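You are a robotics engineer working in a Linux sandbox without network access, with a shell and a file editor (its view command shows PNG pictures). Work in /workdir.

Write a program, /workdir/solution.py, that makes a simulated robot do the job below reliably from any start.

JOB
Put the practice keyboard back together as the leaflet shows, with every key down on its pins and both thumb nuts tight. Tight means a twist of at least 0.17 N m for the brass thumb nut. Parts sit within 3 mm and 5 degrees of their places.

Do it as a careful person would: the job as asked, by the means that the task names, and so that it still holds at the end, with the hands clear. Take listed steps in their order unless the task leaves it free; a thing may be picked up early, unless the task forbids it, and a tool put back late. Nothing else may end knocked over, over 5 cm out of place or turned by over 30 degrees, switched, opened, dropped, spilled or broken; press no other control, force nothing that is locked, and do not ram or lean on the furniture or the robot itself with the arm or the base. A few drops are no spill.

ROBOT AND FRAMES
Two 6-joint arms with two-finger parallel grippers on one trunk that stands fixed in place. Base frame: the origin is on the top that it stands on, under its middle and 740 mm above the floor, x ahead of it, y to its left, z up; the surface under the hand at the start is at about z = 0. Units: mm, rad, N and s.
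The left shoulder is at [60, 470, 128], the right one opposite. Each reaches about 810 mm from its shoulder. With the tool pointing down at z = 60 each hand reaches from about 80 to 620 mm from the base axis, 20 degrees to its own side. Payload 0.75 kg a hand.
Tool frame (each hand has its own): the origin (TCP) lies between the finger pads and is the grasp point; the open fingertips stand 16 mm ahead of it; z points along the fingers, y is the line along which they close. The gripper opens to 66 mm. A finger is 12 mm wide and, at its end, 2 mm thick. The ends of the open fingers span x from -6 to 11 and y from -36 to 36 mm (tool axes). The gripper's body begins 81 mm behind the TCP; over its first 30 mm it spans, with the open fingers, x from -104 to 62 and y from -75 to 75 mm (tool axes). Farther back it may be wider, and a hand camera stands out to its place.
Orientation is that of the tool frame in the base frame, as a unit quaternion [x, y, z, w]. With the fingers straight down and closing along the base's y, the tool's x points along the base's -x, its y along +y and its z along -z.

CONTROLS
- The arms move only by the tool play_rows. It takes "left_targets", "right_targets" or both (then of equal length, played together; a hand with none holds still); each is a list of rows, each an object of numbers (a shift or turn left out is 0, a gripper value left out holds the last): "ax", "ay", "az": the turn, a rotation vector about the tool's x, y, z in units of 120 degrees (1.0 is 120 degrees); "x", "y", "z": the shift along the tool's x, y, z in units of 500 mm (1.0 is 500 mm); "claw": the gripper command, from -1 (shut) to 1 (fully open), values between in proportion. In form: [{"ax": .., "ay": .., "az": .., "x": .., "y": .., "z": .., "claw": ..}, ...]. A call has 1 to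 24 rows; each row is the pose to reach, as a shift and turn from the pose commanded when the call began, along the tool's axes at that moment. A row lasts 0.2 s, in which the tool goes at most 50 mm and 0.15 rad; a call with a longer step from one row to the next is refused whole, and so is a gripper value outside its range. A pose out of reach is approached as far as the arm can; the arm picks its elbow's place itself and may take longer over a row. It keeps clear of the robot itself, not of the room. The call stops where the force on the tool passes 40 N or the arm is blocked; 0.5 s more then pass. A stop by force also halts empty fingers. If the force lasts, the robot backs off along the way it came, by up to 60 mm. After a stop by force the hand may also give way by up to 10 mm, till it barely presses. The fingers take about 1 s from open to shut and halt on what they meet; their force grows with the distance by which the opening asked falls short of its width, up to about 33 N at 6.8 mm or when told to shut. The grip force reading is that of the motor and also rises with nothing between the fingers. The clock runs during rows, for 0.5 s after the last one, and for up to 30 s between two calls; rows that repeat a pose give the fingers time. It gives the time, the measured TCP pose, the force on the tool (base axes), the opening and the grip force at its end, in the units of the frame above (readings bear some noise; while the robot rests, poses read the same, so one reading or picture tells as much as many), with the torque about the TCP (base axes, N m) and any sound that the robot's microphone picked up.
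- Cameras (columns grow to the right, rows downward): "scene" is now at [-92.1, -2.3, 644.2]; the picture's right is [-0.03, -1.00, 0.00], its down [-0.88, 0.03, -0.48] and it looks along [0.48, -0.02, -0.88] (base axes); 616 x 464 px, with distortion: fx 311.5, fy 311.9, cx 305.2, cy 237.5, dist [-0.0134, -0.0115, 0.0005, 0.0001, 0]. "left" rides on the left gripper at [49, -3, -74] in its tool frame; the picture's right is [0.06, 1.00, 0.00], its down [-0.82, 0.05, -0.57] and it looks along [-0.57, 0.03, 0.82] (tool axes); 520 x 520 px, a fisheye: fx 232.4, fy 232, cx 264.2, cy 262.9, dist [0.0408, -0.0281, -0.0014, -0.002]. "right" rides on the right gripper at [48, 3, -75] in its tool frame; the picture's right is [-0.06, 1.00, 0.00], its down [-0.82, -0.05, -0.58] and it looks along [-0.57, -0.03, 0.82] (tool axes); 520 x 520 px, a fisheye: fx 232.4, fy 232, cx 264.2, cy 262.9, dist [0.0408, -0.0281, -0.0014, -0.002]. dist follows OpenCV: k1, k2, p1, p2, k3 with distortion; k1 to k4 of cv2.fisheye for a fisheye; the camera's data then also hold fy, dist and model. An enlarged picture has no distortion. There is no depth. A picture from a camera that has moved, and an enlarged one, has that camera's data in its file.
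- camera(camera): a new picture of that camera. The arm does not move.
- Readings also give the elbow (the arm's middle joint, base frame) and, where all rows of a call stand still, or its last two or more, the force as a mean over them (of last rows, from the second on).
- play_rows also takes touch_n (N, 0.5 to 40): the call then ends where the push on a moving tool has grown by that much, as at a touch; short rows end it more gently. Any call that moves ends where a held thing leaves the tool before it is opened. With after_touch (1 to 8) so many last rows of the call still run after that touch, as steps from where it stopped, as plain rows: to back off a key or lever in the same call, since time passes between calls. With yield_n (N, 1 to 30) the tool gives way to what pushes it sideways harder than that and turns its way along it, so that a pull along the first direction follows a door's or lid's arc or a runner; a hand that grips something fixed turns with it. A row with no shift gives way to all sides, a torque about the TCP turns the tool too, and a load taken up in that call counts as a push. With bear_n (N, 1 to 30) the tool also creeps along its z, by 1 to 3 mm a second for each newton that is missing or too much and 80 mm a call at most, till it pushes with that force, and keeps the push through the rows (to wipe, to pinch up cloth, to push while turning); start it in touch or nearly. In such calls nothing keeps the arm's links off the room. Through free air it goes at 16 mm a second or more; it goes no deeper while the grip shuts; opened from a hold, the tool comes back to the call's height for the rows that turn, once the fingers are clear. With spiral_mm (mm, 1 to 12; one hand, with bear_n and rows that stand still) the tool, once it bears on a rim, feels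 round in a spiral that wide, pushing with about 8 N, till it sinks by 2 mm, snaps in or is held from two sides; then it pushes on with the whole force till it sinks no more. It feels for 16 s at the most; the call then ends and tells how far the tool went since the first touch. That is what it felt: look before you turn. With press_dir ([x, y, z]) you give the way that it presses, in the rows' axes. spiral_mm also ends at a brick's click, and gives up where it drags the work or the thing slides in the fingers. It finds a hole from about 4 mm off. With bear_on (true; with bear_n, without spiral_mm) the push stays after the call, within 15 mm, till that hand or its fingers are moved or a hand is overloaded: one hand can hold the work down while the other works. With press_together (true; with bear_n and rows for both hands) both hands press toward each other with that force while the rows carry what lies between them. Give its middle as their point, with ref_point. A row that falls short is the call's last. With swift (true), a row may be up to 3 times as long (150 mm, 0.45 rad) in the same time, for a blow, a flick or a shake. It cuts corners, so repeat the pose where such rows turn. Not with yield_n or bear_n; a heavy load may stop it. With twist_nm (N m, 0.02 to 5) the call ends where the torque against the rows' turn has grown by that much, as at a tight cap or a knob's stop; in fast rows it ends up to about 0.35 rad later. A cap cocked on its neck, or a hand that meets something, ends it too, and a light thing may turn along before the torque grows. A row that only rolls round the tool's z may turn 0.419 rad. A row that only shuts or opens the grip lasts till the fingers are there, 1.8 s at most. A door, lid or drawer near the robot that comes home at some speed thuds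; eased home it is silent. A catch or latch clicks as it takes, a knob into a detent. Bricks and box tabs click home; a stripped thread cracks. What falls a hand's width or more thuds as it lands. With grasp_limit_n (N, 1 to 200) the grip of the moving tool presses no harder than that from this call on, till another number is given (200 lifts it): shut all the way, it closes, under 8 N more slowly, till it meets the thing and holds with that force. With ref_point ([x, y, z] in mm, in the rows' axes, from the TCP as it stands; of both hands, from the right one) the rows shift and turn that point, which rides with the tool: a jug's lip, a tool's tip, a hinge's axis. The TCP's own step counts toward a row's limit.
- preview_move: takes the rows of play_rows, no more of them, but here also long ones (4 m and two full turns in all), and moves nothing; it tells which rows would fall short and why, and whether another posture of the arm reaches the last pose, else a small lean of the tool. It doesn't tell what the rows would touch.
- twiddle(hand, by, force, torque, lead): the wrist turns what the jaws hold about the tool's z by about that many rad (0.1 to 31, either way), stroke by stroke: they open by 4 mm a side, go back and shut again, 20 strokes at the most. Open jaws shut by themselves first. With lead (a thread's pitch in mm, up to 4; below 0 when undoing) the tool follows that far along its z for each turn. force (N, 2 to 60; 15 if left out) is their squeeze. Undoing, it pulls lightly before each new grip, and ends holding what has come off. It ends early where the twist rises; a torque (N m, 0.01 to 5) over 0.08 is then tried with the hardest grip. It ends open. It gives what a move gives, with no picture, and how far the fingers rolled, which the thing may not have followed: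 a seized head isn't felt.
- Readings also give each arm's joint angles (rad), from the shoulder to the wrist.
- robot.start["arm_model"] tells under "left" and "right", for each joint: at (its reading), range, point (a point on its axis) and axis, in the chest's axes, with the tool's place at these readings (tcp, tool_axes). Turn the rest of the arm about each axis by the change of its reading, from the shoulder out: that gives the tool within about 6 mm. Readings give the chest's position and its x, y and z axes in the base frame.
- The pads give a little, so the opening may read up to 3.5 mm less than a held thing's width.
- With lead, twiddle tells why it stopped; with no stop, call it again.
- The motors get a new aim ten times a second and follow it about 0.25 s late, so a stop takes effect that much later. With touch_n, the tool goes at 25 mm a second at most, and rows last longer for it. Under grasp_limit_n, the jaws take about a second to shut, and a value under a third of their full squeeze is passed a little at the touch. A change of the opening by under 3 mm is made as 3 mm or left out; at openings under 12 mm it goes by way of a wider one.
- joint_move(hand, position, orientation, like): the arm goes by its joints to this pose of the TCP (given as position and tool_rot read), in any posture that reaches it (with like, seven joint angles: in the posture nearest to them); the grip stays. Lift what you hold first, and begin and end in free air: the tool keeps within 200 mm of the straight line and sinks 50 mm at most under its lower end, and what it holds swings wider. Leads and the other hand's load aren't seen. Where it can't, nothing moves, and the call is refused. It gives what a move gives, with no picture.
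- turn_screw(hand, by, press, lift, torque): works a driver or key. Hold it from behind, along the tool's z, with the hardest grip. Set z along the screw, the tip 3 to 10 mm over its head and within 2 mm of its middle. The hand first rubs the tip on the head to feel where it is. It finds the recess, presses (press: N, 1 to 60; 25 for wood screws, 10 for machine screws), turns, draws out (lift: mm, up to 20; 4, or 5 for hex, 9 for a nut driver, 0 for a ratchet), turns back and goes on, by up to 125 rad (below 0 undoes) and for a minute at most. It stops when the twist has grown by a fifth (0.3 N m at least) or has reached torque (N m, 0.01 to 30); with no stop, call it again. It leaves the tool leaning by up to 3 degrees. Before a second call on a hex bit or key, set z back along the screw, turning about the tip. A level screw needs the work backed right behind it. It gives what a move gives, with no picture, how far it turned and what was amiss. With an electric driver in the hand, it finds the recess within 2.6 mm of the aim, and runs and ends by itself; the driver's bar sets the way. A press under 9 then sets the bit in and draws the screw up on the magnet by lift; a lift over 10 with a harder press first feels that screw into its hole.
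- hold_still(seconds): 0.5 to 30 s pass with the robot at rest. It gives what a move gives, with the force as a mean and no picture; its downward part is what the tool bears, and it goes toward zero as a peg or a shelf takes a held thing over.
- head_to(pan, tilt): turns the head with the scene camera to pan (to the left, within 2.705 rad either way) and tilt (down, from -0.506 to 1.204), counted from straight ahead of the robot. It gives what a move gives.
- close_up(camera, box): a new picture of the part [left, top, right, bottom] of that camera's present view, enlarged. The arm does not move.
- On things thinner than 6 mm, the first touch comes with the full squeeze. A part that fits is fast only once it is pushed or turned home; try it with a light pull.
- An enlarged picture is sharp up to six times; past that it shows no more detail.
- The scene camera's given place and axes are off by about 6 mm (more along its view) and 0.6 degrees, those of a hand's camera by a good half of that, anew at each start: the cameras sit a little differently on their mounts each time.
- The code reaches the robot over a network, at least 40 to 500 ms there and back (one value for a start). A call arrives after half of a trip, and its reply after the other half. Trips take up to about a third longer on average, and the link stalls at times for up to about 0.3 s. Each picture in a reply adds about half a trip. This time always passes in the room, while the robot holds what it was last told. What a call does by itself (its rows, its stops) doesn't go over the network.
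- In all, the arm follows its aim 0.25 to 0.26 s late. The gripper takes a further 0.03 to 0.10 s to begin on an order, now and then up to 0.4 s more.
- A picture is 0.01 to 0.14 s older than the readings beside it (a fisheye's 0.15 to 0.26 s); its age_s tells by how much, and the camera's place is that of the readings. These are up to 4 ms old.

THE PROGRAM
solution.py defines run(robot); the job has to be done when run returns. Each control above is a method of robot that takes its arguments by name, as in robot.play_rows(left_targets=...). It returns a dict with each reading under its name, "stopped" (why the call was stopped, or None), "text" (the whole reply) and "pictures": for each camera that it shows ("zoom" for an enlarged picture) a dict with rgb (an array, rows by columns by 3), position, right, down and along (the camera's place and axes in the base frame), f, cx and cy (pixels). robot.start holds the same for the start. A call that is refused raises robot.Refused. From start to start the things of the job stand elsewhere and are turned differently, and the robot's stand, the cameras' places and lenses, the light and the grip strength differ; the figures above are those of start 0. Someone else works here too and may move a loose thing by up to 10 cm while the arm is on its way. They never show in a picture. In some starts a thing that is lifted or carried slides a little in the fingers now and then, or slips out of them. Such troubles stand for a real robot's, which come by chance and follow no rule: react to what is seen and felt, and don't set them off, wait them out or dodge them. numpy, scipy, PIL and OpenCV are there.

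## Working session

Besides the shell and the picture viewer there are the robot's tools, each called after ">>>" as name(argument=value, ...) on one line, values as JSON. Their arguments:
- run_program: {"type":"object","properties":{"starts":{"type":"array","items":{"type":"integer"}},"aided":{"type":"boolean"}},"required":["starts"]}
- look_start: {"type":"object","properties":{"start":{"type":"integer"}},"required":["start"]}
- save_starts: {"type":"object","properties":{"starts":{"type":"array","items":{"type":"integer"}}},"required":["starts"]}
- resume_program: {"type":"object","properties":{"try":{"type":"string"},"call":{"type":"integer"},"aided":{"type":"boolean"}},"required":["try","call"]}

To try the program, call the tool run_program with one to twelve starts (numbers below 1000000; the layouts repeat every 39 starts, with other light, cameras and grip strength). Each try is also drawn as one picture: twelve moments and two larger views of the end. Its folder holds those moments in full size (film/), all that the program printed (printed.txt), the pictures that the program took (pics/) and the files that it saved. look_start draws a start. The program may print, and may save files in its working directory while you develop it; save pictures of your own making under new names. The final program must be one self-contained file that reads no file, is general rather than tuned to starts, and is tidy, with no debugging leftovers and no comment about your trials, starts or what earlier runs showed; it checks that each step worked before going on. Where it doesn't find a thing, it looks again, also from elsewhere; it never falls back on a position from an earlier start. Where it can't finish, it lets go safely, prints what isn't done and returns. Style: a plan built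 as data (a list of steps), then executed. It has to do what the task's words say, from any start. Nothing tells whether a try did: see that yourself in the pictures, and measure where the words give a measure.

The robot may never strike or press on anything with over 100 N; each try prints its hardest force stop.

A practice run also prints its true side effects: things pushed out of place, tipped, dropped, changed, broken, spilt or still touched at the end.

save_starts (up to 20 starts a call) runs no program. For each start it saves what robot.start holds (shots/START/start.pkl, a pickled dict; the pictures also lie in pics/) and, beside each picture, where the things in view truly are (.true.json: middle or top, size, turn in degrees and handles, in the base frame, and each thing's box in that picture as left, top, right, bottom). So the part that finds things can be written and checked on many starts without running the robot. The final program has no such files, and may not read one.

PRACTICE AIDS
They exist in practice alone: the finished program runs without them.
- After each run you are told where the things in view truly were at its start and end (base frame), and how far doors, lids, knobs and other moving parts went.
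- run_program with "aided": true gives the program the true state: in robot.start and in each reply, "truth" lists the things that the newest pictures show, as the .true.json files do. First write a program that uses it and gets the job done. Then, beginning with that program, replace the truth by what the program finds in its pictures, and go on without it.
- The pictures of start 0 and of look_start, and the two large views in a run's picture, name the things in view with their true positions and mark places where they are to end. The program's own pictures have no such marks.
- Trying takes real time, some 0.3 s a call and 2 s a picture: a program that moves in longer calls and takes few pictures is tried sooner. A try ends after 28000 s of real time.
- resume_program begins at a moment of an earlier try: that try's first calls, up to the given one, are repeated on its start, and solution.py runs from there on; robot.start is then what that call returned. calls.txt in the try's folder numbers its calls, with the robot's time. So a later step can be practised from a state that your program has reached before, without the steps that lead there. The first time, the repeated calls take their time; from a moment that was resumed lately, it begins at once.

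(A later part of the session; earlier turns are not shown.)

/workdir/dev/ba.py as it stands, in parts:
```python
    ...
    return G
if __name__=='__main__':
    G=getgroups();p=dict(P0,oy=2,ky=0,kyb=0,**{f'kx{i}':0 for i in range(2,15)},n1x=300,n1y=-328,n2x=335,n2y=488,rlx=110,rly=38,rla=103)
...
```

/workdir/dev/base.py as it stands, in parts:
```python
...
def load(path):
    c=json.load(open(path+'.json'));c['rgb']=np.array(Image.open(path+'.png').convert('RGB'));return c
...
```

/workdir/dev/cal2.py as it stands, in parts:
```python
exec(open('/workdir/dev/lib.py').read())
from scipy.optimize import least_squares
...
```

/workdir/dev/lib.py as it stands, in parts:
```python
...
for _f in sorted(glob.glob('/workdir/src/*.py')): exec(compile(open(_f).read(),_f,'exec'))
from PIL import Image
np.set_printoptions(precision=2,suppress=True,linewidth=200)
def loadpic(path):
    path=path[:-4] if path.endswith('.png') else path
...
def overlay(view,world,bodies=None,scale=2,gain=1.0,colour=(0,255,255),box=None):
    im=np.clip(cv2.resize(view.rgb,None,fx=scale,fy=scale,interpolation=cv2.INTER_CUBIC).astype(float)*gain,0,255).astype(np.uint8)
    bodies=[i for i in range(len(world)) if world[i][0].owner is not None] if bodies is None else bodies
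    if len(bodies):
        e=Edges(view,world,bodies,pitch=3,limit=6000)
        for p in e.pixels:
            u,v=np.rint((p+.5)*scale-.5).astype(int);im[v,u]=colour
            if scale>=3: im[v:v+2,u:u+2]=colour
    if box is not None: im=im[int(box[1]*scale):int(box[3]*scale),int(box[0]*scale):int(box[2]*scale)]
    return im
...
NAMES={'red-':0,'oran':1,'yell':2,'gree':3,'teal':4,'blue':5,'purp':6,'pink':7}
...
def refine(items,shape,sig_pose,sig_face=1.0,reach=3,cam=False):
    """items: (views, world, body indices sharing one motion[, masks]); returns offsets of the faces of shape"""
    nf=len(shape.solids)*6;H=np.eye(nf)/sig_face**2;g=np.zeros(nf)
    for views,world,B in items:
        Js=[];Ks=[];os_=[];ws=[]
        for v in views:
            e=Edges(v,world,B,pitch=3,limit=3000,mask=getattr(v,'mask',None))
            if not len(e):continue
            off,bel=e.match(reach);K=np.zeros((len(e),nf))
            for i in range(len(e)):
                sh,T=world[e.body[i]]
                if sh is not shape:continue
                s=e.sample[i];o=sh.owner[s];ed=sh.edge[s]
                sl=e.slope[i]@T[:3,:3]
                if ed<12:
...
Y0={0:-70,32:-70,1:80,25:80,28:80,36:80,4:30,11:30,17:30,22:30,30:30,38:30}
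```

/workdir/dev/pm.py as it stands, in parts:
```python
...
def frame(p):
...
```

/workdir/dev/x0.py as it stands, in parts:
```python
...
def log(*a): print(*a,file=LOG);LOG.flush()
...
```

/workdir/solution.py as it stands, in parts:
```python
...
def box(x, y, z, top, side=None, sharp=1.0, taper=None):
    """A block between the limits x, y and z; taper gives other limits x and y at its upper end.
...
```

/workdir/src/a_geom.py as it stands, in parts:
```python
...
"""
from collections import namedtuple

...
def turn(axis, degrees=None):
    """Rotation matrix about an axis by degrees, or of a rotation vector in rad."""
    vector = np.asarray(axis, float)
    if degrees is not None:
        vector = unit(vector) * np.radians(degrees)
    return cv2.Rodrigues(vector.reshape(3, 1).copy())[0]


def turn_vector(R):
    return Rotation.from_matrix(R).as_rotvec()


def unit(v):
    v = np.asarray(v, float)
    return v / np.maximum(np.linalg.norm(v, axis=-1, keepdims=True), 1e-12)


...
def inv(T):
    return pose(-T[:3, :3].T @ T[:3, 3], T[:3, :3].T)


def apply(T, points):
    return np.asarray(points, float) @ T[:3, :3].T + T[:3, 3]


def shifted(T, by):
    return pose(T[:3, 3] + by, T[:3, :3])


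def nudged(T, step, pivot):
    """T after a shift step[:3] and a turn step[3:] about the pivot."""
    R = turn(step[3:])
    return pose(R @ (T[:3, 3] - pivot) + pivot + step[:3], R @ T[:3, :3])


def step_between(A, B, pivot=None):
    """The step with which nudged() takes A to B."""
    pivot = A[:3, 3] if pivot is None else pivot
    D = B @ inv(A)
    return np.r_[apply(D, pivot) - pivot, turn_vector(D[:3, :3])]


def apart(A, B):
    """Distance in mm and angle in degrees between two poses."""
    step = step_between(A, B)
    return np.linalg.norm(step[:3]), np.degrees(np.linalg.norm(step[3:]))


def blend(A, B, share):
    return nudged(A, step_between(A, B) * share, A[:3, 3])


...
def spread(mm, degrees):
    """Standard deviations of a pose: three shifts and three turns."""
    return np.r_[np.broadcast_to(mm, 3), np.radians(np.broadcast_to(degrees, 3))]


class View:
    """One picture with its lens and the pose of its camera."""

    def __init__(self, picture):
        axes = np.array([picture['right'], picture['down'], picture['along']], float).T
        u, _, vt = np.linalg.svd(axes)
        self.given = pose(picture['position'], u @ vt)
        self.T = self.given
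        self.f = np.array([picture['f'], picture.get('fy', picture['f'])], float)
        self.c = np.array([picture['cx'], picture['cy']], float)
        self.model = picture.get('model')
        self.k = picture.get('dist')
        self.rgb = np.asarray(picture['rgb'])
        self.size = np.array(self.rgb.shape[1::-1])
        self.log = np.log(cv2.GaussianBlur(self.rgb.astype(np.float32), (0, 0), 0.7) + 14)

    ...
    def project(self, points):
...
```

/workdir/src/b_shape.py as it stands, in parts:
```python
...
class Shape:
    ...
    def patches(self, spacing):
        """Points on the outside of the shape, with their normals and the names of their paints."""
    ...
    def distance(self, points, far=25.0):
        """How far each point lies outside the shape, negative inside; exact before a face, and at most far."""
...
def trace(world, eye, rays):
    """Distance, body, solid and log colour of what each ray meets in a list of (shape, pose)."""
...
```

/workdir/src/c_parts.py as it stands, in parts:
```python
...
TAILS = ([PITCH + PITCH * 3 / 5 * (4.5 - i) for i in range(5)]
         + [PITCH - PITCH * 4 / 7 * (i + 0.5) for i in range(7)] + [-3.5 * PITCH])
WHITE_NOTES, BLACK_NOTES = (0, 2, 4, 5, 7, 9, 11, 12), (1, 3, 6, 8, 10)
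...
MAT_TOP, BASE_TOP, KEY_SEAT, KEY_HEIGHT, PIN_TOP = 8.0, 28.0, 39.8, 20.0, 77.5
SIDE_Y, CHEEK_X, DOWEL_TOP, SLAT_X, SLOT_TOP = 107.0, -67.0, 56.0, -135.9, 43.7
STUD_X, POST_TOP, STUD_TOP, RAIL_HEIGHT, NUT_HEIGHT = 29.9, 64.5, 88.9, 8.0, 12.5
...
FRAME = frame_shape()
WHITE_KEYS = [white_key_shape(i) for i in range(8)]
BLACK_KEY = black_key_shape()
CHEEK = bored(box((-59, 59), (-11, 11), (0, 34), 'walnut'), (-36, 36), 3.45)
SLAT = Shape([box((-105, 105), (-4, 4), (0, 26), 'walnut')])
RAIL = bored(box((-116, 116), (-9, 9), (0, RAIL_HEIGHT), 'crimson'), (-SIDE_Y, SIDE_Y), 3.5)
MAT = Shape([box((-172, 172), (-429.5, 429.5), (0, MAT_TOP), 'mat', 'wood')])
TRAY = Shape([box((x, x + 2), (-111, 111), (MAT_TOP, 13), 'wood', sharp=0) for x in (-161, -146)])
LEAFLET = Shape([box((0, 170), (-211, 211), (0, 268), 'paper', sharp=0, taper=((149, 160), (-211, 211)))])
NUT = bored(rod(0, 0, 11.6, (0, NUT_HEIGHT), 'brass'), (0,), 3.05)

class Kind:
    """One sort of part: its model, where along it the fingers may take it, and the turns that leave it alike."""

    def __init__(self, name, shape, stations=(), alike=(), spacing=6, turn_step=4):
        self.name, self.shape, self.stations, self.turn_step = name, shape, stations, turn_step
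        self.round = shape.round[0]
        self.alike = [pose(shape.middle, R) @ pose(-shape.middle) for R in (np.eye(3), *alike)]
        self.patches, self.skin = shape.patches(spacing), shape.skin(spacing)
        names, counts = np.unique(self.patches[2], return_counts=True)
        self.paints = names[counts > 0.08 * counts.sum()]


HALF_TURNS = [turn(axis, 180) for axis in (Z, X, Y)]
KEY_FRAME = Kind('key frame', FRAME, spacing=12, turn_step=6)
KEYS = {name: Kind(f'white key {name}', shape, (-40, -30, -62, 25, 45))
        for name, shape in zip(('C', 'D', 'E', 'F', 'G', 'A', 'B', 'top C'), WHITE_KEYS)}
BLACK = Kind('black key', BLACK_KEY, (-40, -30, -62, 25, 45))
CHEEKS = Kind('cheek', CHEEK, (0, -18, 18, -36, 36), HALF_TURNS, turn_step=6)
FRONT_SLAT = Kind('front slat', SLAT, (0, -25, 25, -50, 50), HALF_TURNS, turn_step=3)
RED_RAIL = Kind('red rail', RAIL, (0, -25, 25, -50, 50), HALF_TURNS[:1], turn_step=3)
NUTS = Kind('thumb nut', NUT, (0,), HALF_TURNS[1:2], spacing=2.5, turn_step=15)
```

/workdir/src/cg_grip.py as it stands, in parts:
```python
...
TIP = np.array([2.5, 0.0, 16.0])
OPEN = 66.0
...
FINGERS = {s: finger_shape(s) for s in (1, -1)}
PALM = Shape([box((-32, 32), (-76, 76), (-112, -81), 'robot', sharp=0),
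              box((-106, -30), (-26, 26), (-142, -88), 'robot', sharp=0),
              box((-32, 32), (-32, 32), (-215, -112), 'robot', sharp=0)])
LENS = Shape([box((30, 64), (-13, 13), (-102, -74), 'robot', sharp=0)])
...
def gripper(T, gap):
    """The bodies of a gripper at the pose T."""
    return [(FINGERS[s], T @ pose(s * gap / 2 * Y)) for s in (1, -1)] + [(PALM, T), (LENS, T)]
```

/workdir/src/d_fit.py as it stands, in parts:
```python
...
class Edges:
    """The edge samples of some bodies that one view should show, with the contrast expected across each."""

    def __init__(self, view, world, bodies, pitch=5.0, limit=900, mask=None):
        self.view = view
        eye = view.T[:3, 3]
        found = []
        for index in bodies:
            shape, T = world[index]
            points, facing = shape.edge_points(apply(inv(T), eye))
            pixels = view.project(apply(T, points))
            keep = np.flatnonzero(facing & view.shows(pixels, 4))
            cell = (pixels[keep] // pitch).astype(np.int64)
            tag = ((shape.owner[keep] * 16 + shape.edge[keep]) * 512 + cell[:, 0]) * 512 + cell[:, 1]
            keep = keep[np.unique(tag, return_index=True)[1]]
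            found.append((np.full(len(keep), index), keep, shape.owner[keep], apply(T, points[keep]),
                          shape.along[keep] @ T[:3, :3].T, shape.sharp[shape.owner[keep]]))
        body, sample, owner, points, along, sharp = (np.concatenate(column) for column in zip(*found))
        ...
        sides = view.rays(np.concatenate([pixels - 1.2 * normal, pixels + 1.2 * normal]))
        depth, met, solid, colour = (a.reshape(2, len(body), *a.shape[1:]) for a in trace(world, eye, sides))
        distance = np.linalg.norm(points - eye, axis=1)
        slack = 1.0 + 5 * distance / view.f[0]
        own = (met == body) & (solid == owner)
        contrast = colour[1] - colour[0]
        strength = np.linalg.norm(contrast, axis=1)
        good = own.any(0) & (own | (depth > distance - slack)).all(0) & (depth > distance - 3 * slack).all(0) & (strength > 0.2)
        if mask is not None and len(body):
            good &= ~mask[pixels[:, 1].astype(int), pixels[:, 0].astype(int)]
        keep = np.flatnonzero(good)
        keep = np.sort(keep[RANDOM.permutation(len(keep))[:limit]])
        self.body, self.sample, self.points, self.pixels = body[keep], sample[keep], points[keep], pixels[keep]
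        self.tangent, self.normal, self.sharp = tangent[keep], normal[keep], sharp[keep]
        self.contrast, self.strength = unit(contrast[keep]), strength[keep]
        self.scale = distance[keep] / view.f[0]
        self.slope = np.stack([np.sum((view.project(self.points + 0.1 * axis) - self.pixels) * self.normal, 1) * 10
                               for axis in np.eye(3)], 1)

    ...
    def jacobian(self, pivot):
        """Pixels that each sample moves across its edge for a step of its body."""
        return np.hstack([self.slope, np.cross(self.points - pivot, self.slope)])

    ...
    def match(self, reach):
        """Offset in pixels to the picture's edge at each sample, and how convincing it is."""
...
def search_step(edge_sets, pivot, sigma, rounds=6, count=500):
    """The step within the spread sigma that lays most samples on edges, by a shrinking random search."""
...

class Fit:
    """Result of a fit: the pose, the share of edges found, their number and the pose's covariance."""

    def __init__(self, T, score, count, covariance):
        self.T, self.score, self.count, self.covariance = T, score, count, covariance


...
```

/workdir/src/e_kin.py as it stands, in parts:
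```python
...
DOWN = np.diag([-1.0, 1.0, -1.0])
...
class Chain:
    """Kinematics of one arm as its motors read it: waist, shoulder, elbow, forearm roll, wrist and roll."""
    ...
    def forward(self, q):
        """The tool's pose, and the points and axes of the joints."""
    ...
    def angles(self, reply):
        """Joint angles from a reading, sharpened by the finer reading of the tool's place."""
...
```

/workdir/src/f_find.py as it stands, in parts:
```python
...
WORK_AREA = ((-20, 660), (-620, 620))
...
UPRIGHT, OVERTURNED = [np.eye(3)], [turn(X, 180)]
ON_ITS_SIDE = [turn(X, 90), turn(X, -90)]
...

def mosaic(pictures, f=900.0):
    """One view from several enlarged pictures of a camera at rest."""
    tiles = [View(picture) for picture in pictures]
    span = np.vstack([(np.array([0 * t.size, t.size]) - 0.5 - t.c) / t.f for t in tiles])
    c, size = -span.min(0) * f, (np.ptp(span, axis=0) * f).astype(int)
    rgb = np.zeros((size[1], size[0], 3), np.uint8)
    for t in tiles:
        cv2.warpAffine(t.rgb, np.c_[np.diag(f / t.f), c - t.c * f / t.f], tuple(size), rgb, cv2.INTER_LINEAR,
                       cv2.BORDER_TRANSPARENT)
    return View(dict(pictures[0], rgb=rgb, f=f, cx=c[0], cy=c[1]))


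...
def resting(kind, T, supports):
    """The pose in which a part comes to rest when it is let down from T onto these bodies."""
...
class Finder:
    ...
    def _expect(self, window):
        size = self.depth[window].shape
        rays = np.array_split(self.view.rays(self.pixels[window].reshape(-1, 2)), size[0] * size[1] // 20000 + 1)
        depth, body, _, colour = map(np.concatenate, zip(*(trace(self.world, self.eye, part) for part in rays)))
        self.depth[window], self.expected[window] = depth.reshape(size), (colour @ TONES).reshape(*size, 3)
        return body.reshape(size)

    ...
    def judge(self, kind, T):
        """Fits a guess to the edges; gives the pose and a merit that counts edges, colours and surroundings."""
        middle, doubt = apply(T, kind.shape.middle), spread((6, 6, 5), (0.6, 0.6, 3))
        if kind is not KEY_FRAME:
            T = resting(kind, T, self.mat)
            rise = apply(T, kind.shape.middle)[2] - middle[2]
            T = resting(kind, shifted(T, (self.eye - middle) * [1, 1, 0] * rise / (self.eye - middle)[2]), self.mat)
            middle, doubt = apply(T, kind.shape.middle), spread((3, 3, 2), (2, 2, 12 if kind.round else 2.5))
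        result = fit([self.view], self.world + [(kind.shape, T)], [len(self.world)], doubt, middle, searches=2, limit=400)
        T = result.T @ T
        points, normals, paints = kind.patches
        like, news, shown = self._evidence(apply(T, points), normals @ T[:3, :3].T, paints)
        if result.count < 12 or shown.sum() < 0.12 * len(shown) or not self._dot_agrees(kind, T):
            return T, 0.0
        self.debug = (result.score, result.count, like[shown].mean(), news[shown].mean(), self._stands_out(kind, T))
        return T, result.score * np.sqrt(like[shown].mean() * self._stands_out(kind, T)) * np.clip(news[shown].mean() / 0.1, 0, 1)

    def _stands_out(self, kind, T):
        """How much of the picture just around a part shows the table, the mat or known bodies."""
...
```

```bash
cd /workdir && python - <<'E'
s=open('src/d_fit.py').read()
a=s.index('class Fit:')
s=s[:a]+'''Fit = namedtuple('Fit', 'motion score count covariance')


def fit(views, moved, still, sigma, pivot, searches=1, limit=700, reaches=(5, 3, 2, 2)):
    """The motion that lays the edges of the moved bodies, taken as one, on those of the pictures.

    sigma is the spread of that motion about the pivot.  The score is the share of the edges that were found.
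    """
    total = np.zeros(6)

    def edges_now(most):
        placed = [(shape, nudged(T, total, pivot)) for shape, T in moved] + still
        return [e for e in (Edges(view, placed + view.grippers, len(moved), limit=most) for view in views) if len(e)]

    def advanced(step):
        return np.r_[total[:3] + step[:3], turn_vector(turn(step[3:]) @ turn(total[3:]))]

    score, count, covariance = 0.0, 0, np.diag(sigma ** 2)
    for attempt in range(searches):
        sets = edges_now(min(limit, 400 // len(views)))
        if sets:
            total = advanced(search_step(sets, pivot + total[:3], sigma * 0.4 ** attempt))
    for reach in reaches:
        sets = edges_now(limit)
        if not sets:
            break
        J = np.vstack([e.jacobian(pivot + total[:3]) for e in sets])
        offset, belief = (np.concatenate(c) for c in zip(*(e.match(reach) for e in sets)))
        sharp = np.concatenate([e.sharp for e in sets])
        noise = np.concatenate([np.hypot(0.45, 0.12 / e.scale) for e in sets])
        step = np.zeros(6)
        for tolerance in (0.7 * reach, 0.4 * reach, 0.25 * reach, 0.25 * reach):
            miss = offset - J @ step
            weight = sharp * belief / (1 + (miss / np.maximum(tolerance, noise)) ** 2) ** 2 / noise ** 2 / 6
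            information = J.T @ (J * weight[:, None]) + np.diag(sigma ** -2.0)
            step = np.linalg.solve(information, J.T @ (weight * offset) - total / sigma ** 2)
        total = advanced(step)
        miss = offset - J @ step
        score = np.sum(sharp * belief * np.exp(-0.5 * (miss / (2 * noise)) ** 2)) / np.sum(sharp)
        count, covariance = len(J), np.linalg.inv(information)
    return Fit(nudged(np.eye(4), total, pivot), score, count, covariance)


def best_fit(views, moved, still, sigma, pivot, enough, tries):
    """The best of up to so many fits, each with a search of its own; ends at a score that is enough."""
    best = Fit(np.eye(4), 0.0, 0, np.diag(sigma ** 2))
    for attempt in range(tries):
        result = fit(views, moved, still, sigma * (1 + 0.25 * attempt), pivot, searches=2 + (attempt > 0))
        if result.count >= 12 and result.score > best.score:
            best = result
        if best.score > enough:
            break
    return best


'''
s=s.replace('''    """The edge samples of some bodies that one view should show, with the contrast expected across each."""

    def __init__(self, view, world, bodies, pitch=5.0, limit=900, mask=None):''','''    """The edge samples that one view should show of the world's first bodies, with the contrast across each."""

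    def __init__(self, view, world, bodies, pitch=5.0, limit=900):''')
s=s.replace("""        for index in bodies:
            shape, T = world[index]
""","""        for index, (shape, T) in enumerate(world[:bodies]):
""")
s=s.replace("""        if mask is not None and len(body):
            good &= ~mask[pixels[:, 1].astype(int), pixels[:, 0].astype(int)]
""","")
open('src/d_fit.py','w').write(s)
s=open('src/a_geom.py').read()
s=s.replace('''    """One picture with its lens and the pose of its camera."""''','''    """One picture with its lens, the pose of its camera and the grippers as they stood when it was taken."""''')
s=s.replace("""        self.given = pose(picture['position'], u @ vt)
        self.T = self.given
""","""        self.T, self.grippers = pose(picture['position'], u @ vt), []
""")
open('src/a_geom.py','w').write(s)
s=open('src/f_find.py').read()
s=s.replace("""        result = fit([self.view], self.world + [(kind.shape, T)], [len(self.world)], doubt, middle, searches=2, limit=400)
        T = result.T @ T
""","""        result = fit([self.view], [(kind.shape, T)], self.world, doubt, middle, searches=2, limit=400)
        T = result.motion @ T
""")
s=s.replace("(trace(self.world, self.eye, part) for part in rays)","(trace(self.world + self.view.grippers, self.eye, part) for part in rays)")
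s=s.replace("self._stands_out(kind, T))\n        return","self._stands_out(kind, T))  # dbg\n        return")
open('src/f_find.py','w').write(s)
s=open('dev/lib.py').read()
s=s.replace("e=Edges(view,world,bodies,pitch=3,limit=6000)","e=Edges(view,[world[i] for i in bodies]+[w for i,w in enumerate(world) if i not in bodies]+view.grippers,len(bodies),pitch=3,limit=6000)")
s=s.replace("e=Edges(v,world,B,pitch=3,limit=3000,mask=getattr(v,'mask',None))","e=Edges(v,world+v.grippers,len(B),pitch=3,limit=3000)")
s=s.replace("from PIL import Image","from PIL import Image\ndef log(*a):print(*a)\ndef keep(*a,**k):pass")
open('dev/lib.py','w').write(s)

s=open('src/c_parts.py').read()
a=s.index('class Kind:')
s=s[:a]+'''class Kind:
    """One sort of part: its model, where and how deep the fingers may take it, and the turns that leave it alike."""

    def __init__(self, name, shape, stations=(), depths=(), alike=(), spacing=6, turn_step=4):
        self.name, self.shape, self.stations, self.depths, self.turn_step = name, shape, stations, depths, turn_step
        self.round = shape.round[0]
        self.alike = [pose(shape.middle, R) @ pose(-shape.middle) for R in (np.eye(3), *alike)]
        self.patches, self.skin = shape.patches(spacing), shape.skin(spacing)
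        names, counts = np.unique(self.patches[2], return_counts=True)
        self.paints = names[counts > 0.08 * counts.sum()]


HALF_TURNS = [turn(axis, 180) for axis in (Z, X, Y)]
NUT_TURNS = [turn(Z, a) @ R for R in (np.eye(3), turn(X, 180)) for a in range(0, 360, 30)][1:]
KEY_FRAME = Kind('key frame', FRAME, spacing=12, turn_step=6)
KEYS = [Kind(f'white key {name}', shape, (-40, -28, -62, 25, 45), (12, 7))
        for name, shape in zip(('C', 'D', 'E', 'F', 'G', 'A', 'B', 'top C'), WHITE_KEYS)]
BLACK = Kind('black key', BLACK_KEY, (-40, -28, -62, 25, 45), (8.5,))
CHEEKS = Kind('cheek', CHEEK, (0, -18, 18, -36, 36), (12, 8), HALF_TURNS, turn_step=6)
FRONT_SLAT = Kind('front slat', SLAT, (0, -25, 25, -50, 50), (12, 6), HALF_TURNS, turn_step=3)
RED_RAIL = Kind('red rail', RAIL, (0, -25, 25, -50, 50), (6.5,), HALF_TURNS[:1], turn_step=3)
NUTS = Kind('thumb nut', NUT, (0,), (8,), NUT_TURNS, spacing=2.5, turn_step=15)

# Where a part belongs in the frame, and how high above that its underside meets its pins, dowels, slots or studs.
Place = namedtuple('Place', 'name kind pose entry')


def key_place(kind, note, name=None):
    return Place(name or kind.name, kind, pose((0, TAILS[note], KEY_SEAT)), PIN_TOP - KEY_SEAT)


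WHITE_PLACES = [key_place(kind, note) for kind, note in zip(KEYS, WHITE_NOTES)]
BLACK_PLACES = [key_place(BLACK, note, f'black key {name} sharp') for note, name in zip(BLACK_NOTES, 'CDFGA')]
SIDES = (('left', SIDE_Y), ('right', -SIDE_Y))
CHEEK_PLACES = [Place(f'{side} cheek', CHEEKS, pose((CHEEK_X, y, BASE_TOP)), DOWEL_TOP - BASE_TOP) for side, y in SIDES]
SLAT_PLACE = Place('front slat', FRONT_SLAT, pose((SLAT_X, 0, BASE_TOP), turn(Z, 90)), SLOT_TOP - BASE_TOP)
RAIL_PLACE = Place('red rail', RED_RAIL, pose((STUD_X, 0, POST_TOP), turn(Z, 90)), STUD_TOP - POST_TOP)
NUT_PLACES = [Place(f'{side} thumb nut', NUTS, pose((STUD_X, y, POST_TOP + RAIL_HEIGHT)), STUD_TOP - POST_TOP - RAIL_HEIGHT)
              for side, y in SIDES]
PLACES = WHITE_PLACES + BLACK_PLACES + CHEEK_PLACES + [SLAT_PLACE, RAIL_PLACE] + NUT_PLACES


'''
open('src/c_parts.py','w').write(s)
s=open('src/cg_grip.py').read()
s=s.replace('''

STAND =''','''
FINGER_SKIN = {s: np.vstack([shape.skin(12), shape.skin(3)[shape.skin(3)[:, 2] > -6]]) for s, shape in FINGERS.items()}
PALM_SKIN = np.vstack([PALM.skin(20), LENS.skin(13)])
STAND =''').replace("\n\nFINGER_SKIN","\nFINGER_SKIN")
s=s.rstrip()+'''


def gripper_skin(gap):
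    return np.vstack([FINGER_SKIN[s] + s * gap / 2 * Y for s in (1, -1)] + [PALM_SKIN])


def clearance(points, bodies):
    """Least distance, up to 25 mm, from these points to the bodies and the table."""
    low, high = points.min(0) - 25, points.max(0) + 25
    least = min(25.0, points[:, 2].min())
    for shape, T in bodies:
        corners = apply(T, shape.corners)
        if np.all(corners.min(0) < high) and np.all(corners.max(0) > low):
            least = min(least, shape.distance(apply(inv(T), points)).min())
    return least


'''
open('src/cg_grip.py','w').write(s)
E
cat > src/g_arm.py <<'E'
# ----------------------------------------------------------------- the arms

ERROR_SPREAD = np.r_[[0.04] * 6, 8, 8, spread(3.5, 0.4)]
EASING = (1, 1, 1, 0.7, 0.45, 0.25, 0.12, 0.06, 0.03, 0, 0)
UP = Z


class Trouble(Exception):
    """Something went otherwise than planned; the step may be tried again."""


class Arm:
    """One arm: its readings, their calibrated errors, and moves that allow for the friction in its joints.

    q are the joint angles as read and aim those last commanded.  Poses are true ones, in the bench's world.
    """

    def __init__(self, robot, side):
        self.robot, self.side, self.chain = robot, side, Chain(robot.start, side)
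        self._read(robot.start)
        self.aim = self.q - self._sag(self.q)
        self.mount = inv(self.chain.pose(self.q)) @ View(robot.start['pictures'][side]).T
        self.errors, self.sightings = np.zeros(len(ERROR_SPREAD)), []
        self.friction = np.array([5.5, 14, 10, 3, 4, 6]) / 1000

    def _read(self, reply):
        self.q, self.gap = self.chain.angles(reply), reply[self.side + '_finger_gap']
        self.reply = reply

    def _sag(self, q):
        """How far the joints hang below their command."""
        points = self.chain.forward(q)[1]
        return np.array([0, np.hypot(*(points[3] - points[1])[:2]) / 24000, np.hypot(*(points[3] - points[2])[:2]) / 30000, 0, 0, 0])

    def pose(self, q=None, errors=None):
        errors = self.errors if errors is None else errors
        return shifted(self.chain.pose((self.q if q is None else q) + errors[:6]), np.r_[errors[6:8], 0])

    def eye(self, q=None, errors=None):
        """The pose of the hand's camera."""
        errors = self.errors if errors is None else errors
        return self.pose(q, errors) @ nudged(self.mount, errors[8:], self.mount[:3, 3])

    def solve(self, T):
        """The readings at which the tool has this pose, or None beyond reach."""
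        q = self.chain.solve(shifted(T, -np.r_[self.errors[6:8], 0]))
        return None if q is None else (q - self.errors[:6] + np.pi) % (2 * np.pi) - np.pi

    def room(self, T):
        return self.chain.room(self.solve(T))

    def learn(self, eye, pivot):
        """Improves the errors of the joints, the base and the camera's mount with the camera's true pose just now."""
        self.sightings.append((self.q, eye, pivot))

        def misses(x):
            steps = [step_between(self.eye(q, x * ERROR_SPREAD), T, point) for q, T, point in self.sightings]
            return np.r_[(steps / spread(0.3, 0.12)).ravel(), x]

        result = least_squares(misses, self.errors / ERROR_SPREAD, loss='soft_l1', f_scale=2.0)
        self.errors = result.x * ERROR_SPREAD
        log('learn', self.side, 'rms %.2f' % np.sqrt(np.mean(result.fun ** 2)), self.errors[:6] * 1000, self.errors[6:11], np.degrees(self.errors[11:]))  # dbg

    def call(self, control, **arguments):
        """Runs a control of the robot after which the command is known only from the readings."""
        self._read(control(**arguments))
        self.aim = self.q - self._sag(self.q)
        return self.reply

    def play(self, aims, **options):
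        """Plays these joint commands, with as many rows between them as their distance needs."""
        path = [self.aim]
        for aim in aims:
            start, count = path[-1], 0
            while True:
                count += 1
                steps = np.linspace(start, aim, count + 1)
                poses = [self.chain.pose(q) for q in steps]
                if all(np.all(np.array(apart(a, b)) < (40, 8)) for a, b in zip(poses, poses[1:])):
                    break
                count += count // 3
            path += list(steps[1:])
        for first in range(1, len(path), 24):
            origin, rows = inv(self.chain.pose(self.aim)), []
            for aim in path[first:first + 24]:
                D = origin @ self.chain.pose(aim)
                values = np.r_[D[:3, 3] / 500, turn_vector(D[:3, :3]) / np.radians(120)]
                rows.append(dict(zip(('x', 'y', 'z', 'ax', 'ay', 'az'), values.tolist())))
            if self.call(self.robot.play_rows, **{self.side + '_targets': rows}, **options)['stopped']:
                log('STOP', self.side, self.reply['stopped'], self.reply['text'][:300])  # dbg
                raise Trouble(f"the {self.side} arm was stopped: {self.reply['stopped']}")
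            self.aim = aim

    def follow(self, path):
        """Goes roughly through these joint angles."""
        self.play([q - self._sag(q) for q in (*path, path[-1], path[-1])])

    def _checked(self, T):
        q = self.solve(T)
        if self.chain.room(q) < 0:
            raise Trouble(f'a pose is out of the reach of the {self.side} arm')
        return q

    def settle(self, T, back=UP, within=0.3, passes=3):
        """Comes to rest at T after a run-up from the direction back.

        Each joint then leans on its friction in the way that it will go on, so that the tool holds its line.
        """
        goal = self._checked(T)
        away = np.linalg.lstsq(self.chain.jacobian(goal + self.errors[:6])[1], np.r_[8 * back, 0, 0, 0], rcond=None)[0]
        way = np.where(np.abs(away) > 1e-4, -np.sign(away), 1)
        lag = self._sag(goal) - way * self.friction
        for _ in range(passes):
            self.play([goal - lag + share * (away - way * (2.4 * self.friction + 0.003)) for share in EASING])
            self.aim = self.q - lag
            miss = step_between(T, self.pose())
            log('  settle', self.side, miss[:3], np.degrees(miss[3:]), (self.q - goal) * 1000, 'F', self.reply[self.side + '_ft_force'])  # dbg
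            if max(np.linalg.norm(miss[:3]), 80 * np.linalg.norm(miss[3:])) < within:
                break

    def glide(self, T, stride=5.0, **options):
        """Goes to T in a straight line; joints that turn back first take up their friction."""
        start = self.pose()
        shares = np.linspace(0, 1, int(apart(start, T)[0] / stride) + 2)[1:-1]
        last = 1 - shares[-1] if len(shares) else 1
        path = [self._checked(blend(start, T, share)) for share in (*shares, 1 - last / 2, 1 - last / 5, 1, 1)]
        moves = path[-1] - self.q
        held = self.q - self.aim - self._sag(self.q)
        lag = np.where(np.abs(moves) > 0.0007, -np.sign(moves) * self.friction, held)
        self.play([q - self._sag(q) - lag for q in (self.q, *path)], **options)
        log('  glide', self.side, step_between(T, self.pose())[:3], np.degrees(step_between(T, self.pose())[3:]), (self.q - path[-1]) * 1000, 'F', self.reply[self.side + '_ft_force'])  # dbg

    def feel_friction(self):
        """Measures how far each joint trails its command, by coming to the same command from both sides."""
        aim, ends = self.aim, []
        for way in (1, -1):
            self.play([aim - way * share * np.array([0.03, 0.05, 0.04, 0.03, 0.03, 0.03]) for share in EASING])
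            ends.append(self.q)
        self.friction = np.clip((ends[1] - ends[0]) / 2, 0.3 * self.friction, 2 * self.friction)
        self.aim = self.q - self._sag(self.q) - self.friction
        log('friction', self.side, self.friction * 1000, 'aim change', (self.aim - aim) * 1000)  # dbg

    def grip(self, gap):
        """Opens the fingers to this gap, or shuts them with all their force."""
        claw = float(np.clip(2 * gap / OPEN - 1, -1, 1))
        self._read(self.robot.play_rows(**{self.side + '_targets': [{'claw': claw}] * 3}))
        log('  grip', self.side, round(gap, 1), self.gap, self.reply[self.side + '_grasp_force'], self.reply['stopped'])  # dbg


E
cat > src/h_bench.py <<'E'
# ---------------------------------------------------------------- the bench

TRAVEL_HEIGHT = 120.0
MAT_AT, LEAFLET_AT = pose((-65, 0, 0)), pose((128, 0, 0))


class Part:
    """A part and what is known of it: it lies somewhere, is in a hand, or sits in the frame.

    at is its pose in the world, in its holder's tool frame or, once it has a place, in the key frame.
    """

    def __init__(self, bench, kind):
        self.bench, self.kind = bench, kind
        self.at = self.holder = self.place = None
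        self.width, self.wrong_spots = 0.0, []

    def _base(self):
        return self.holder.pose() if self.holder else self.bench.frame if self.place else np.eye(4)

    @property
    def T(self):
        return self._base() @ self.at

    @property
    def body(self):
        return self.kind.shape, self.T

    @property
    def middle(self):
        return apply(self.T, self.kind.shape.middle)

    def put(self, T, holder=None, place=None):
        self.holder, self.place = holder, place
        self.at = None if T is None else inv(self._base()) @ T

    def move(self, motion):
        self.put(motion @ self.T, self.holder, self.place)


class Bench:
    """The robot's picture of the table, with the ways to look at it and to move about over it."""

    def __init__(self, robot):
        self.robot = robot
        self.arms = [Arm(robot, side) for side in ('left', 'right')]
        self.parts = [Part(self, place.kind) for place in PLACES]
        self.frame, self.scene_error = None, np.eye(4)
        self.fixtures = [(STAND, np.eye(4))]

    def other(self, arm):
        return self.arms[arm is self.arms[0]]

    def held_by(self, arm):
        return next((part for part in self.parts if part.holder is arm), None)

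    def keyboard(self, without=None):
        """The frame and the parts that sit in it."""
        if self.frame is None:
            return []
        return [(FRAME, self.frame)] + [part.body for part in self.parts if part.place and part is not without]

    def surroundings(self, without=None):
        return self.fixtures + [part.body for part in self.parts if part.at is not None and not part.place and part is not without]

    def world(self, without=None):
        return self.keyboard(without) + self.surroundings(without)

    def grippers(self, *arms):
        return [body for arm in arms or self.arms for body in gripper(arm.pose(), arm.gap)]

    # ---- pictures

    def look(self, arm):
        view = View(self.robot.camera(camera=arm.side)['pictures'][arm.side])
        view.T, view.grippers = arm.eye(), self.grippers()
        return view

    def overview(self):
        """The work area as the head camera sees it, enlarged, with the hands out of the way."""
        for arm in self.arms:
            self.park(arm)
        self.robot.head_to(pan=0, tilt=0.98)
        whole = View(self.robot.camera(camera='scene')['pictures']['scene'])
        outline = whole.project([(x, y, 0) for x in WORK_AREA[0] for y in (*WORK_AREA[1], 0)])
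        low, high = np.maximum(outline.min(0), 0), np.minimum(outline.max(0), whole.size)
        size = (high - low) / [3, 2]
        boxes = [np.r_[np.maximum(low + size * cell - 8, 0), np.minimum(low + size * np.add(cell, 1) + 8, whole.size)]
                 for cell in np.ndindex(3, 2)]
        view = mosaic([self.robot.close_up(camera='scene', box=box.tolist())['pictures']['zoom'] for box in boxes])
        view.T, view.grippers = self.scene_error @ view.T, self.grippers()
        return view

    def sight_frame(self, view, doubt=spread(1.5, 0.4), without=None):
        """Measures the frame's pose anew from a picture."""
        frame, *seated = self.keyboard(without)
        pivot = apply(self.frame, FRAME.middle)
        rest = self.surroundings() + ([without.body] if without and without.place else [])
        rough = best_fit([view], [frame] + seated, rest, doubt, pivot, 0.5, 4)
        if rough.score < 0.3:
            log('sight_frame failed %.2f' % rough.score)  # dbg
            keep('frame', view, self.world())  # dbg
            raise Trouble('the frame is not where it was')
        self.frame = rough.motion @ self.frame
        frame, *rest = self.world()
        fine = fit([view], [frame], rest, spread(0.7, 0.3), pivot, searches=0, reaches=(3, 2, 2))
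        self.frame = fine.motion @ self.frame
        log('  frame %.2f %.2f' % (rough.score, fine.score), fine.count, step_between(np.eye(4), fine.motion @ rough.motion, pivot) * [1, 1, 1, 57.3, 57.3, 57.3])  # dbg

    def sight(self, views, part, doubt, tries=3):
        """Measures a part's pose anew from pictures; gives the share of its edges that were found."""
        result = best_fit(views, [part.body], self.world(part), doubt, part.middle, 0.55, tries)
        log('  sight', part.kind.name, '%.2f' % result.score, result.count, step_between(np.eye(4), result.motion, part.middle) * [1, 1, 1, 57.3, 57.3, 57.3], 'sd', np.sqrt(np.diag(result.covariance)) * [1, 1, 1, 57.3, 57.3, 57.3])  # dbg
        if result.score > 0.3:
            part.move(result.motion)
        keep('sight', views[-1], [part.body] + self.world(part))  # dbg
        return result.score

    # ---- moving about

    def skin(self, arm):
        """Points all over a hand and what it holds, in its tool frame."""
        part = self.held_by(arm)
        return np.vstack([gripper_skin(arm.gap)] + ([apply(part.at, part.kind.skin)] if part else []))

    def _raised(self, arm, q, height):
        """Joint angles like q, with the hand and its load at least this high, drawn in as far as that needs."""
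        T = arm.pose(q)
        T = shifted(T, max(0, height - apply(T, self.skin(arm))[:, 2].min()) * Z)
        inward = unit((arm.chain.shoulder - T[:3, 3]) * [1, 1, 0])
        for drawn in range(0, 200, 10):
            raised = arm.solve(shifted(T, drawn * inward))
            if raised is not None and raised[2] > min(q[2], arm.chain.crook + 0.35):
                raised[[3, 5]] += 2 * np.pi * np.rint((q - raised)[[3, 5]] / (2 * np.pi))
                return np.clip(raised, *(arm.chain.range + [0.05, -0.05]).T)
        return q

    def _margin(self, arm, path, skin, bodies):
        """The least clearance along a path, beyond what is wanted there; less is wanted close to its ends."""
        poses = [arm.pose(q) for a, b in zip(path, path[1:]) for q in np.linspace(a, b, int(np.abs(b - a).max() / 0.07) + 4)]
        found = np.array([clearance(apply(T, skin), bodies) for T in poses])
        ends = [found[end] - 2 + 0.15 * np.array([np.sum(apart(T, poses[end])) for T in poses]) for end in (0, -1)]
        return np.min(found - np.minimum(np.minimum(*ends), 18))

    def travel(self, arm, T):
        """Takes a hand to about this pose by a way that keeps it and its load clear of everything."""
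        goal = arm.solve(T)
        if arm.chain.room(goal) < 0:
            raise Trouble(f'a pose is out of the reach of the {arm.side} arm')
        skin, bodies = self.skin(arm), self.world(self.held_by(arm)) + self.grippers(self.other(arm))
        paths = [[]] if np.all(np.array(apart(arm.pose(), T)) < (90, 40)) and np.abs(goal - arm.q).max() < 1 else []
        aside = arm.solve(pose((260, 330 * arm.chain.sign, 260), DOWN))
        for height in TRAVEL_HEIGHT + np.array([0, 50, 110]):
            out, back = self._raised(arm, arm.q, height), self._raised(arm, goal, height)
            paths += [[out, back], [out, np.r_[aside[:5], out[5]], np.r_[aside[:5], back[5]], back]]
        best = -np.inf, None
        for via in paths:
            best = max(best, (self._margin(arm, [arm.q, *via, goal], skin, bodies), via), key=lambda found: found[0])
            if best[0] >= 0:
                break
        log('  travel', arm.side, T[:3, 3].round(), 'via', len(best[1]), 'margin %.1f' % best[0], 'q', goal)  # dbg
        arm.follow([*best[1], goal])

    def park(self, arm):
        T = pose((280, 470 * arm.chain.sign, 280), DOWN)
        if apart(arm.pose(), T)[0] > 40:
            self.travel(arm, T)


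E
cat > src/i_route.py <<'E'
# -------------------------------------------------------- grasps and routes

LEANS = (0, 15, -15, 30, -30)
SPARE_GAP, RELEASE_GAP, CLOTH_HEIGHT = 18.0, 6.0, 60.0

# The tool's pose in the part's frame, the part's width between the fingers, and how little the grasp is liked.
Grasp = namedtuple('Grasp', 'tool width cost')
# An arm takes the part with a grasp: from where it lies, or from the other hand, which then holds it at the meeting pose.
Leg = namedtuple('Leg', 'arm grasp meeting')


@cache
def grasps_of(kind):
    """Grasps across a part from each of its long faces, with the camera to either end and the tool leaning or not."""
    found = []
    skin = kind.shape.skin(1.5)
    tip = TIP * [not kind.round, 1, 1]
    for face in UPRIGHT + OVERTURNED + ([] if kind.round else ON_ITS_SIDE):
        for (rank, station), depth in product(enumerate(kind.stations), kind.depths):
            section = skin[np.abs(skin[:, 0] - station) < 6] @ face.T
            top, depth = section[:, 2].max(), min(depth, np.ptp(section[:, 2]) - 1.5)
            across = section[section[:, 2] > top - depth, 1]
            for yaw, lean in product(range(0, 360, 30 if kind.round else 180), (0,) if kind.round else LEANS):
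                R = turn(Z, yaw) @ turn(Y, lean) @ DOWN
                point = np.array([station, (across.min() + across.max()) / 2, top - depth + 5.5 * abs(R[2, 0])])
                cost = 0.5 * rank + abs(lean) / 20 + 0.15 * (12 - depth)
                found.append(Grasp(pose(R=face.T) @ pose(point - R @ tip, R), np.ptp(across), cost))
    return sorted(found, key=lambda grasp: grasp.cost)


def strain(arm, poses):
    """How little an arm likes these poses for their nearness to its limits; infinite if it can't keep them."""
    total = 0.0
    for T in poses:
        q = arm.solve(T)
        if arm.chain.room(q) < 0.1 or q[2] - arm.chain.crook < 0.22:
            return np.inf
        total = max(total, 12 * (0.55 - q[2] + arm.chain.crook), 8 * (0.25 - arm.chain.room(q)))
    return total


def backed(T, distance):
    return T @ pose(-distance * Z)


def pick_cost(bench, arm, part, grasp):
    T = part.T @ grasp.tool
    if T[2, 2] > -0.75:
        return np.inf
    cost = grasp.cost + strain(arm, [T, backed(T, 65), shifted(T, 45 * Z)])
    if cost < np.inf:
        skin = apply(T, gripper_skin(grasp.width + SPARE_GAP / 2))
        bodies = bench.world(part)
        room = clearance(skin, [body for body in bodies if body[0] is not MAT] + [(MAT, T) for shape, T in bodies if shape is MAT])
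        spare = clearance(skin + 6 * Z, bodies)
        if room < 0.3:
            return np.inf
        cost += 0.5 * max(0, 5 - spare) + 0.3 * max(0, CLOTH_HEIGHT - apply(T, PALM_SKIN)[:, 2].min())
    return cost


def hover_height(place):
    """How far above its place a part is lined up: clear of what guides it, and of the keys."""
    return max(place.entry + 3, KEY_SEAT + KEY_HEIGHT + 4 - place.pose[2, 3])


def release_height(bench, part, tool, width):
    """How far above this pose the tool has to stay for its fingers to open."""
    skin, bodies = apply(tool, gripper_skin(width + RELEASE_GAP)), bench.keyboard(part)
    return next((height for height in np.arange(0, 30, 0.5) if clearance(skin + height * Z, bodies) > 1.0), np.inf)


def place_cost(bench, arm, part, grasp, place):
    """The least cost of seating a part held so, and the pose in the frame that it then gets."""
    best = np.inf, None
    for seat in (place.pose @ alike for alike in part.kind.alike):
        tool = bench.frame @ seat @ grasp.tool
        if tool[2, 2] > -0.75 or abs(tool[2, 1]) > 0.2:
            continue
        if len(part.kind.alike) == 1 and (grasp.tool[0, 3] > -15 or grasp.tool[0, 0] < 0):
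            continue
        cost = strain(arm, [tool, shifted(tool, (hover_height(place) + 12) * Z)])
        if cost < best[0]:
            drop = release_height(bench, part, tool, grasp.width)
            cost += 0.3 * drop if drop < place.entry - 2 else np.inf
            best = min(best, (cost, seat), key=lambda found: found[0])
    return best


def meeting_pose(bench, part, giver, held, taken):
    """A pose of the part in which both hands can hold it with these grasps, or None."""
    tools = {giver: held.tool, bench.other(giver): taken.tool}
    left, right = (tools[arm] for arm in bench.arms)
    up, across = -unit(left[:3, 2] + right[:3, 2]), apply(left, -200 * Z) - apply(right, -200 * Z)
    if np.linalg.norm(across) < 200 or left[:3, 2] @ right[:3, 2] < -0.3:
        return None
    skin = gripper_skin(taken.width + SPARE_GAP)
    for T in (taken.tool, backed(taken.tool, 30)):
        if min(shape.distance(apply(inv(B) @ T, skin)).min() for shape, B in gripper(held.tool, held.width + SPARE_GAP)) < 14:
            return None
    across = unit(across - up * (up @ across))
    level = pose(R=np.array([np.cross(across, up), across, up])) @ pose(-(left[:3, 3] + right[:3, 3]) / 2)
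    for (x, z), yaw in product(((200, 130), (160, 130), (240, 140), (180, 180)), (0, 25, -25, 50, -50)):
        T = pose((x, 0, z), turn(Z, yaw)) @ level
        if all(strain(arm, [T @ tool, backed(T @ tool, 65)]) < 1 for arm, tool in tools.items()):
            points = np.vstack([apply(T @ left, skin), apply(T @ right, skin), apply(T, part.kind.skin)])
            if clearance(points, bench.world(part)) > 22:
                return T
    return None


def route(bench, part, place):
    """The cheapest legs, with up to two hand-overs, after which a hand can seat the part; with their cost."""
    grasps = grasps_of(part.kind)
    if part.holder:
        starts = [(0.0, Leg(part.holder, Grasp(inv(part.at), part.width, 0.0), None))]
    else:
        starts = [(pick_cost(bench, arm, part, grasp), Leg(arm, grasp, None)) for arm in bench.arms for grasp in grasps]
    starts = sorted((start for start in starts if start[0] < np.inf), key=lambda start: start[0])
    direct = [(cost + place_cost(bench, leg.arm, part, leg.grasp, place)[0], [leg]) for cost, leg in starts]
    best = min(direct, key=lambda found: found[0], default=(np.inf, []))
    if best[0] < 11 or part.kind.round:
        return best
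    ends = [(grasp.cost + place_cost(bench, arm, part, grasp, place)[0], Leg(arm, grasp, None)) for arm in bench.arms for grasp in grasps]
    ends = sorted((end for end in ends if end[0] < np.inf), key=lambda end: end[0])

    def handed(first, second):
        meeting = None if first.arm is second.arm else meeting_pose(bench, part, first.arm, first.grasp, second.grasp)
        return None if meeting is None else second._replace(meeting=meeting)

    for cost, first, last in sorted(((a + b + 7, first, last) for a, first in starts for b, last in ends), key=lambda pair: pair[0]):
        if cost >= best[0]:
            return best
        if leg := handed(first, last):
            return cost, [first, leg]
    for grasp, arm in product(grasps, bench.arms):
        between = Leg(arm, grasp, None)
        out = next(((cost, first, leg) for cost, first in starts[:40] if (leg := handed(first, between))), None)
        back = out and next(((cost, leg) for cost, last in ends[:40] if (leg := handed(between, last))), None)
        if back:
            return min(best, (out[0] + grasp.cost + back[0] + 14, [*out[1:], back[1]]), key=lambda found: found[0])
    return best


E
sed -i 's/^from collections import namedtuple/from collections import namedtuple\nfrom functools import cache\nfrom itertools import product/' src/a_geom.py
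cat > /tmp/b.py <<'E'
exec(open('/workdir/dev/lib.py').read())
class Rb: pass
def fake(s):
    r=Rb();r.start=pickle.load(open(f'/workdir/shots/{s}/start.pkl','rb'));b=Bench(r);y0=Y0.get(s,-20)
    b.frame=pose((402.7,y0,0));b.fixtures+=[(MAT,b.frame@MAT_AT),(TRAY,b.frame@MAT_AT),(LEAFLET,b.frame@LEAFLET_AT)]
    for a in b.arms:a.q=a.solve(pose((280,470*a.chain.sign,280),DOWN))
    T={}
    for c in ('scene','left','right'):
        for t in json.load(open(f'/workdir/shots/{s}/pics/000_{c}.true.json'))['things']:T[(t['name'],tuple(t['centre']))]=t
    for t in T.values():
        n=t['name'][:4];k=KEYS[NAMES[n]] if n in NAMES else {'blac':BLACK,'chee':CHEEKS,'fron':FRONT_SLAT}[n]
        p=next(p for p in b.parts if p.kind is k and p.at is None)
        R=turn(Z,t['yaw']+90)@(turn(X,90) if t['tilt']>45 else np.eye(3))
        p.put(resting(k,pose(np.array(t['centre'])-R@k.shape.middle,R),[b.fixtures[1]]))
    for k,T in ((RED_RAIL,pose((230,y0,8),turn(Z,90))),(NUTS,pose((342,y0+408,8))),(NUTS,pose((311,y0-409,8)))):
        next(p for p in b.parts if p.kind is k and p.at is None).put(T)
    return b
def gs(g):
    T=g.tool;t=apply(T,TIP);return 's%.0f z%.0f dir%s cam%+.0f'%(t[0],t[2],(T[:3,2]).round(1),np.sign(T[0,0]))
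if __name__=='__main__':
  for s in map(int,sys.argv[1:]):
    b=fake(s);print('start',s)
    for pl in PLACES:
        t0=time.time();c=[(route(b,p,pl),p) for p in b.parts if p.kind is pl.kind and not p.place]
        (cost,legs),p=min(c,key=lambda c:c[0][0])
        print(' ',pl.name,p.middle.round(),'%.1f'%cost,' > '.join(l.arm.side[0]+' '+gs(l.grasp) for l in legs),'%.1fs'%(time.time()-t0))
        p.put(b.frame@pl.pose,place=pl)
E
python /tmp/b.py 26 1
```

```text
start 26
  white key C [431. 242.  21.] 0.0 l s-40 z8 dir[ 0.  0. -1.] cam+1 0.5s
  white key D [ 485. -282.   21.] 1.9 r s-62 z9 dir[ 0.3 -0.  -1. ] cam+1 0.3s
  white key E [ 327. -282.   21.] 0.8 r s-40 z9 dir[ 0.3 -0.  -1. ] cam+1 0.4s
  white key F [480. 242.  21.] 3.9 l s-40 z14 dir[ 0.3 -0.  -1. ] cam+1 2.6s
  white key G [336. 242.  21.] 1.1 l s-40 z9 dir[ 0.3 -0.  -1. ] cam+1 0.3s
  white key A [ 379. -282.   21.] 0.0 r s-40 z8 dir[ 0.  0. -1.] cam+1 0.4s
  white key B [392. 242.  21.] 8.3 l s-62 z11 dir[ 0.5 -0.  -0.9] cam+1 0.2s
  white key top C [ 433. -282.   21.] 3.3 r s-40 z13 dir[ 0.  0. -1.] cam+1 3.9s
  black key C sharp [290. 217.  23.] 0.5 l s-40 z23 dir[ 0.  0. -1.] cam+1 0.8s
  black key D sharp [247. 217.  23.] 0.5 l s-40 z23 dir[ 0.  0. -1.] cam+1 0.6s
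  black key F sharp [ 282. -257.   23.] 0.5 r s-40 z23 dir[ 0.  0. -1.] cam+1 0.5s
  black key G sharp [ 225. -318.   23.] 0.5 r s-40 z23 dir[ 0.  0. -1.] cam+1 0.4s
  black key A sharp [111. 181.  20.] 6.6 l s-62 z25 dir[ 0.5 -0.  -0.9] cam+1 0.2s
  left cheek [ 425. -428.   25.] 8.1 r s18 z29 dir[-0.5  0.  -0.9] cam-1 53.6s
  right cheek [547. 376.  11.] 11.9 l s0 z17 dir[ 0. -1. -0.] cam-1 > r s-36 z27 dir[ 0.3 -0.  -1. ] cam+1 45.3s
  front slat [ 143. -197.   13.] 4.8 r s0 z20 dir[ 0.  0. -1.] cam-1 39.3s
  red rail [230. -20.  12.] inf  1.4s
  left thumb nut [342. 388.  14.] 0.6 l s-2 z4 dir[ 0.  0. -1.] cam-1 0.1s
  right thumb nut [ 311. -429.   14.] 0.6 r s-2 z4 dir[ 0.  0. -1.] cam-1 0.1s
start 1
  white key C [431. 342.  21.] 0.0 l s-40 z8 dir[ 0.  0. -1.] cam+1 0.5s
  white key D [ 485. -182.   21.] 11.2 r s45 z13 dir[ 0.  0. -1.] cam-1 > l s-40 z11 dir[ 0.5 -0.  -0.9] cam+1 0.4s
  white key E [ 327. -182.   21.] 10.8 r s25 z9 dir[-0.3  0.  -1. ] cam-1 > l s-40 z11 dir[ 0.5 -0.  -0.9] cam+1 0.5s
  white key F [480. 342.  21.] 3.3 l s-40 z13 dir[ 0.  0. -1.] cam+1 4.2s
  white key G [336. 342.  21.] 0.0 l s-40 z8 dir[ 0.  0. -1.] cam+1 0.4s
  white key A [ 379. -182.   21.] 2.4 r s-40 z16 dir[ 0.5 -0.  -0.9] cam+1 0.3s
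  white key B [392. 342.  21.] 0.0 l s-40 z8 dir[ 0.  0. -1.] cam+1 0.3s
  white key top C [ 433. -182.   21.] 3.9 r s-40 z14 dir[ 0.3 -0.  -1. ] cam+1 2.4s
  black key C sharp [290. 317.  23.] 0.5 l s-40 z23 dir[ 0.  0. -1.] cam+1 1.0s
  black key D sharp [247. 317.  23.] 0.5 l s-40 z23 dir[ 0.  0. -1.] cam+1 0.8s
  black key F sharp [204. 317.  23.] 0.5 l s-40 z23 dir[ 0.  0. -1.] cam+1 0.5s
  black key G sharp [ 282. -157.   23.] 2.7 r s-40 z25 dir[ 0.5 -0.  -0.9] cam+1 0.3s
  black key A sharp [ 237. -157.   23.] 2.0 r s-40 z25 dir[ 0.5 -0.  -0.9] cam+1 0.1s
  left cheek [ 425. -328.   25.] 14.2 r s0 z25 dir[-0.5  0.  -0.9] cam-1 > l s-36 z29 dir[ 0.5 -0.  -0.9] cam+1 102.0s
  right cheek [516. 539.  11.] 11.9 l s0 z17 dir[ 0. -1. -0.] cam-1 > r s-36 z27 dir[ 0.3 -0.  -1. ] cam+1 63.8s
  front slat [185.  80.  21.] 4.8 l s0 z20 dir[ 0.  0. -1.] cam-1 62.8s
  red rail [230.  80.  12.] inf  1.4s
  left thumb nut [342. 488.  14.] 0.6 l s-2 z4 dir[ 0.  0. -1.] cam-1 0.1s
  right thumb nut [ 311. -329.   14.] inf r s-2 z4 dir[ 0.  0. -1.] cam-1 0.0s
```

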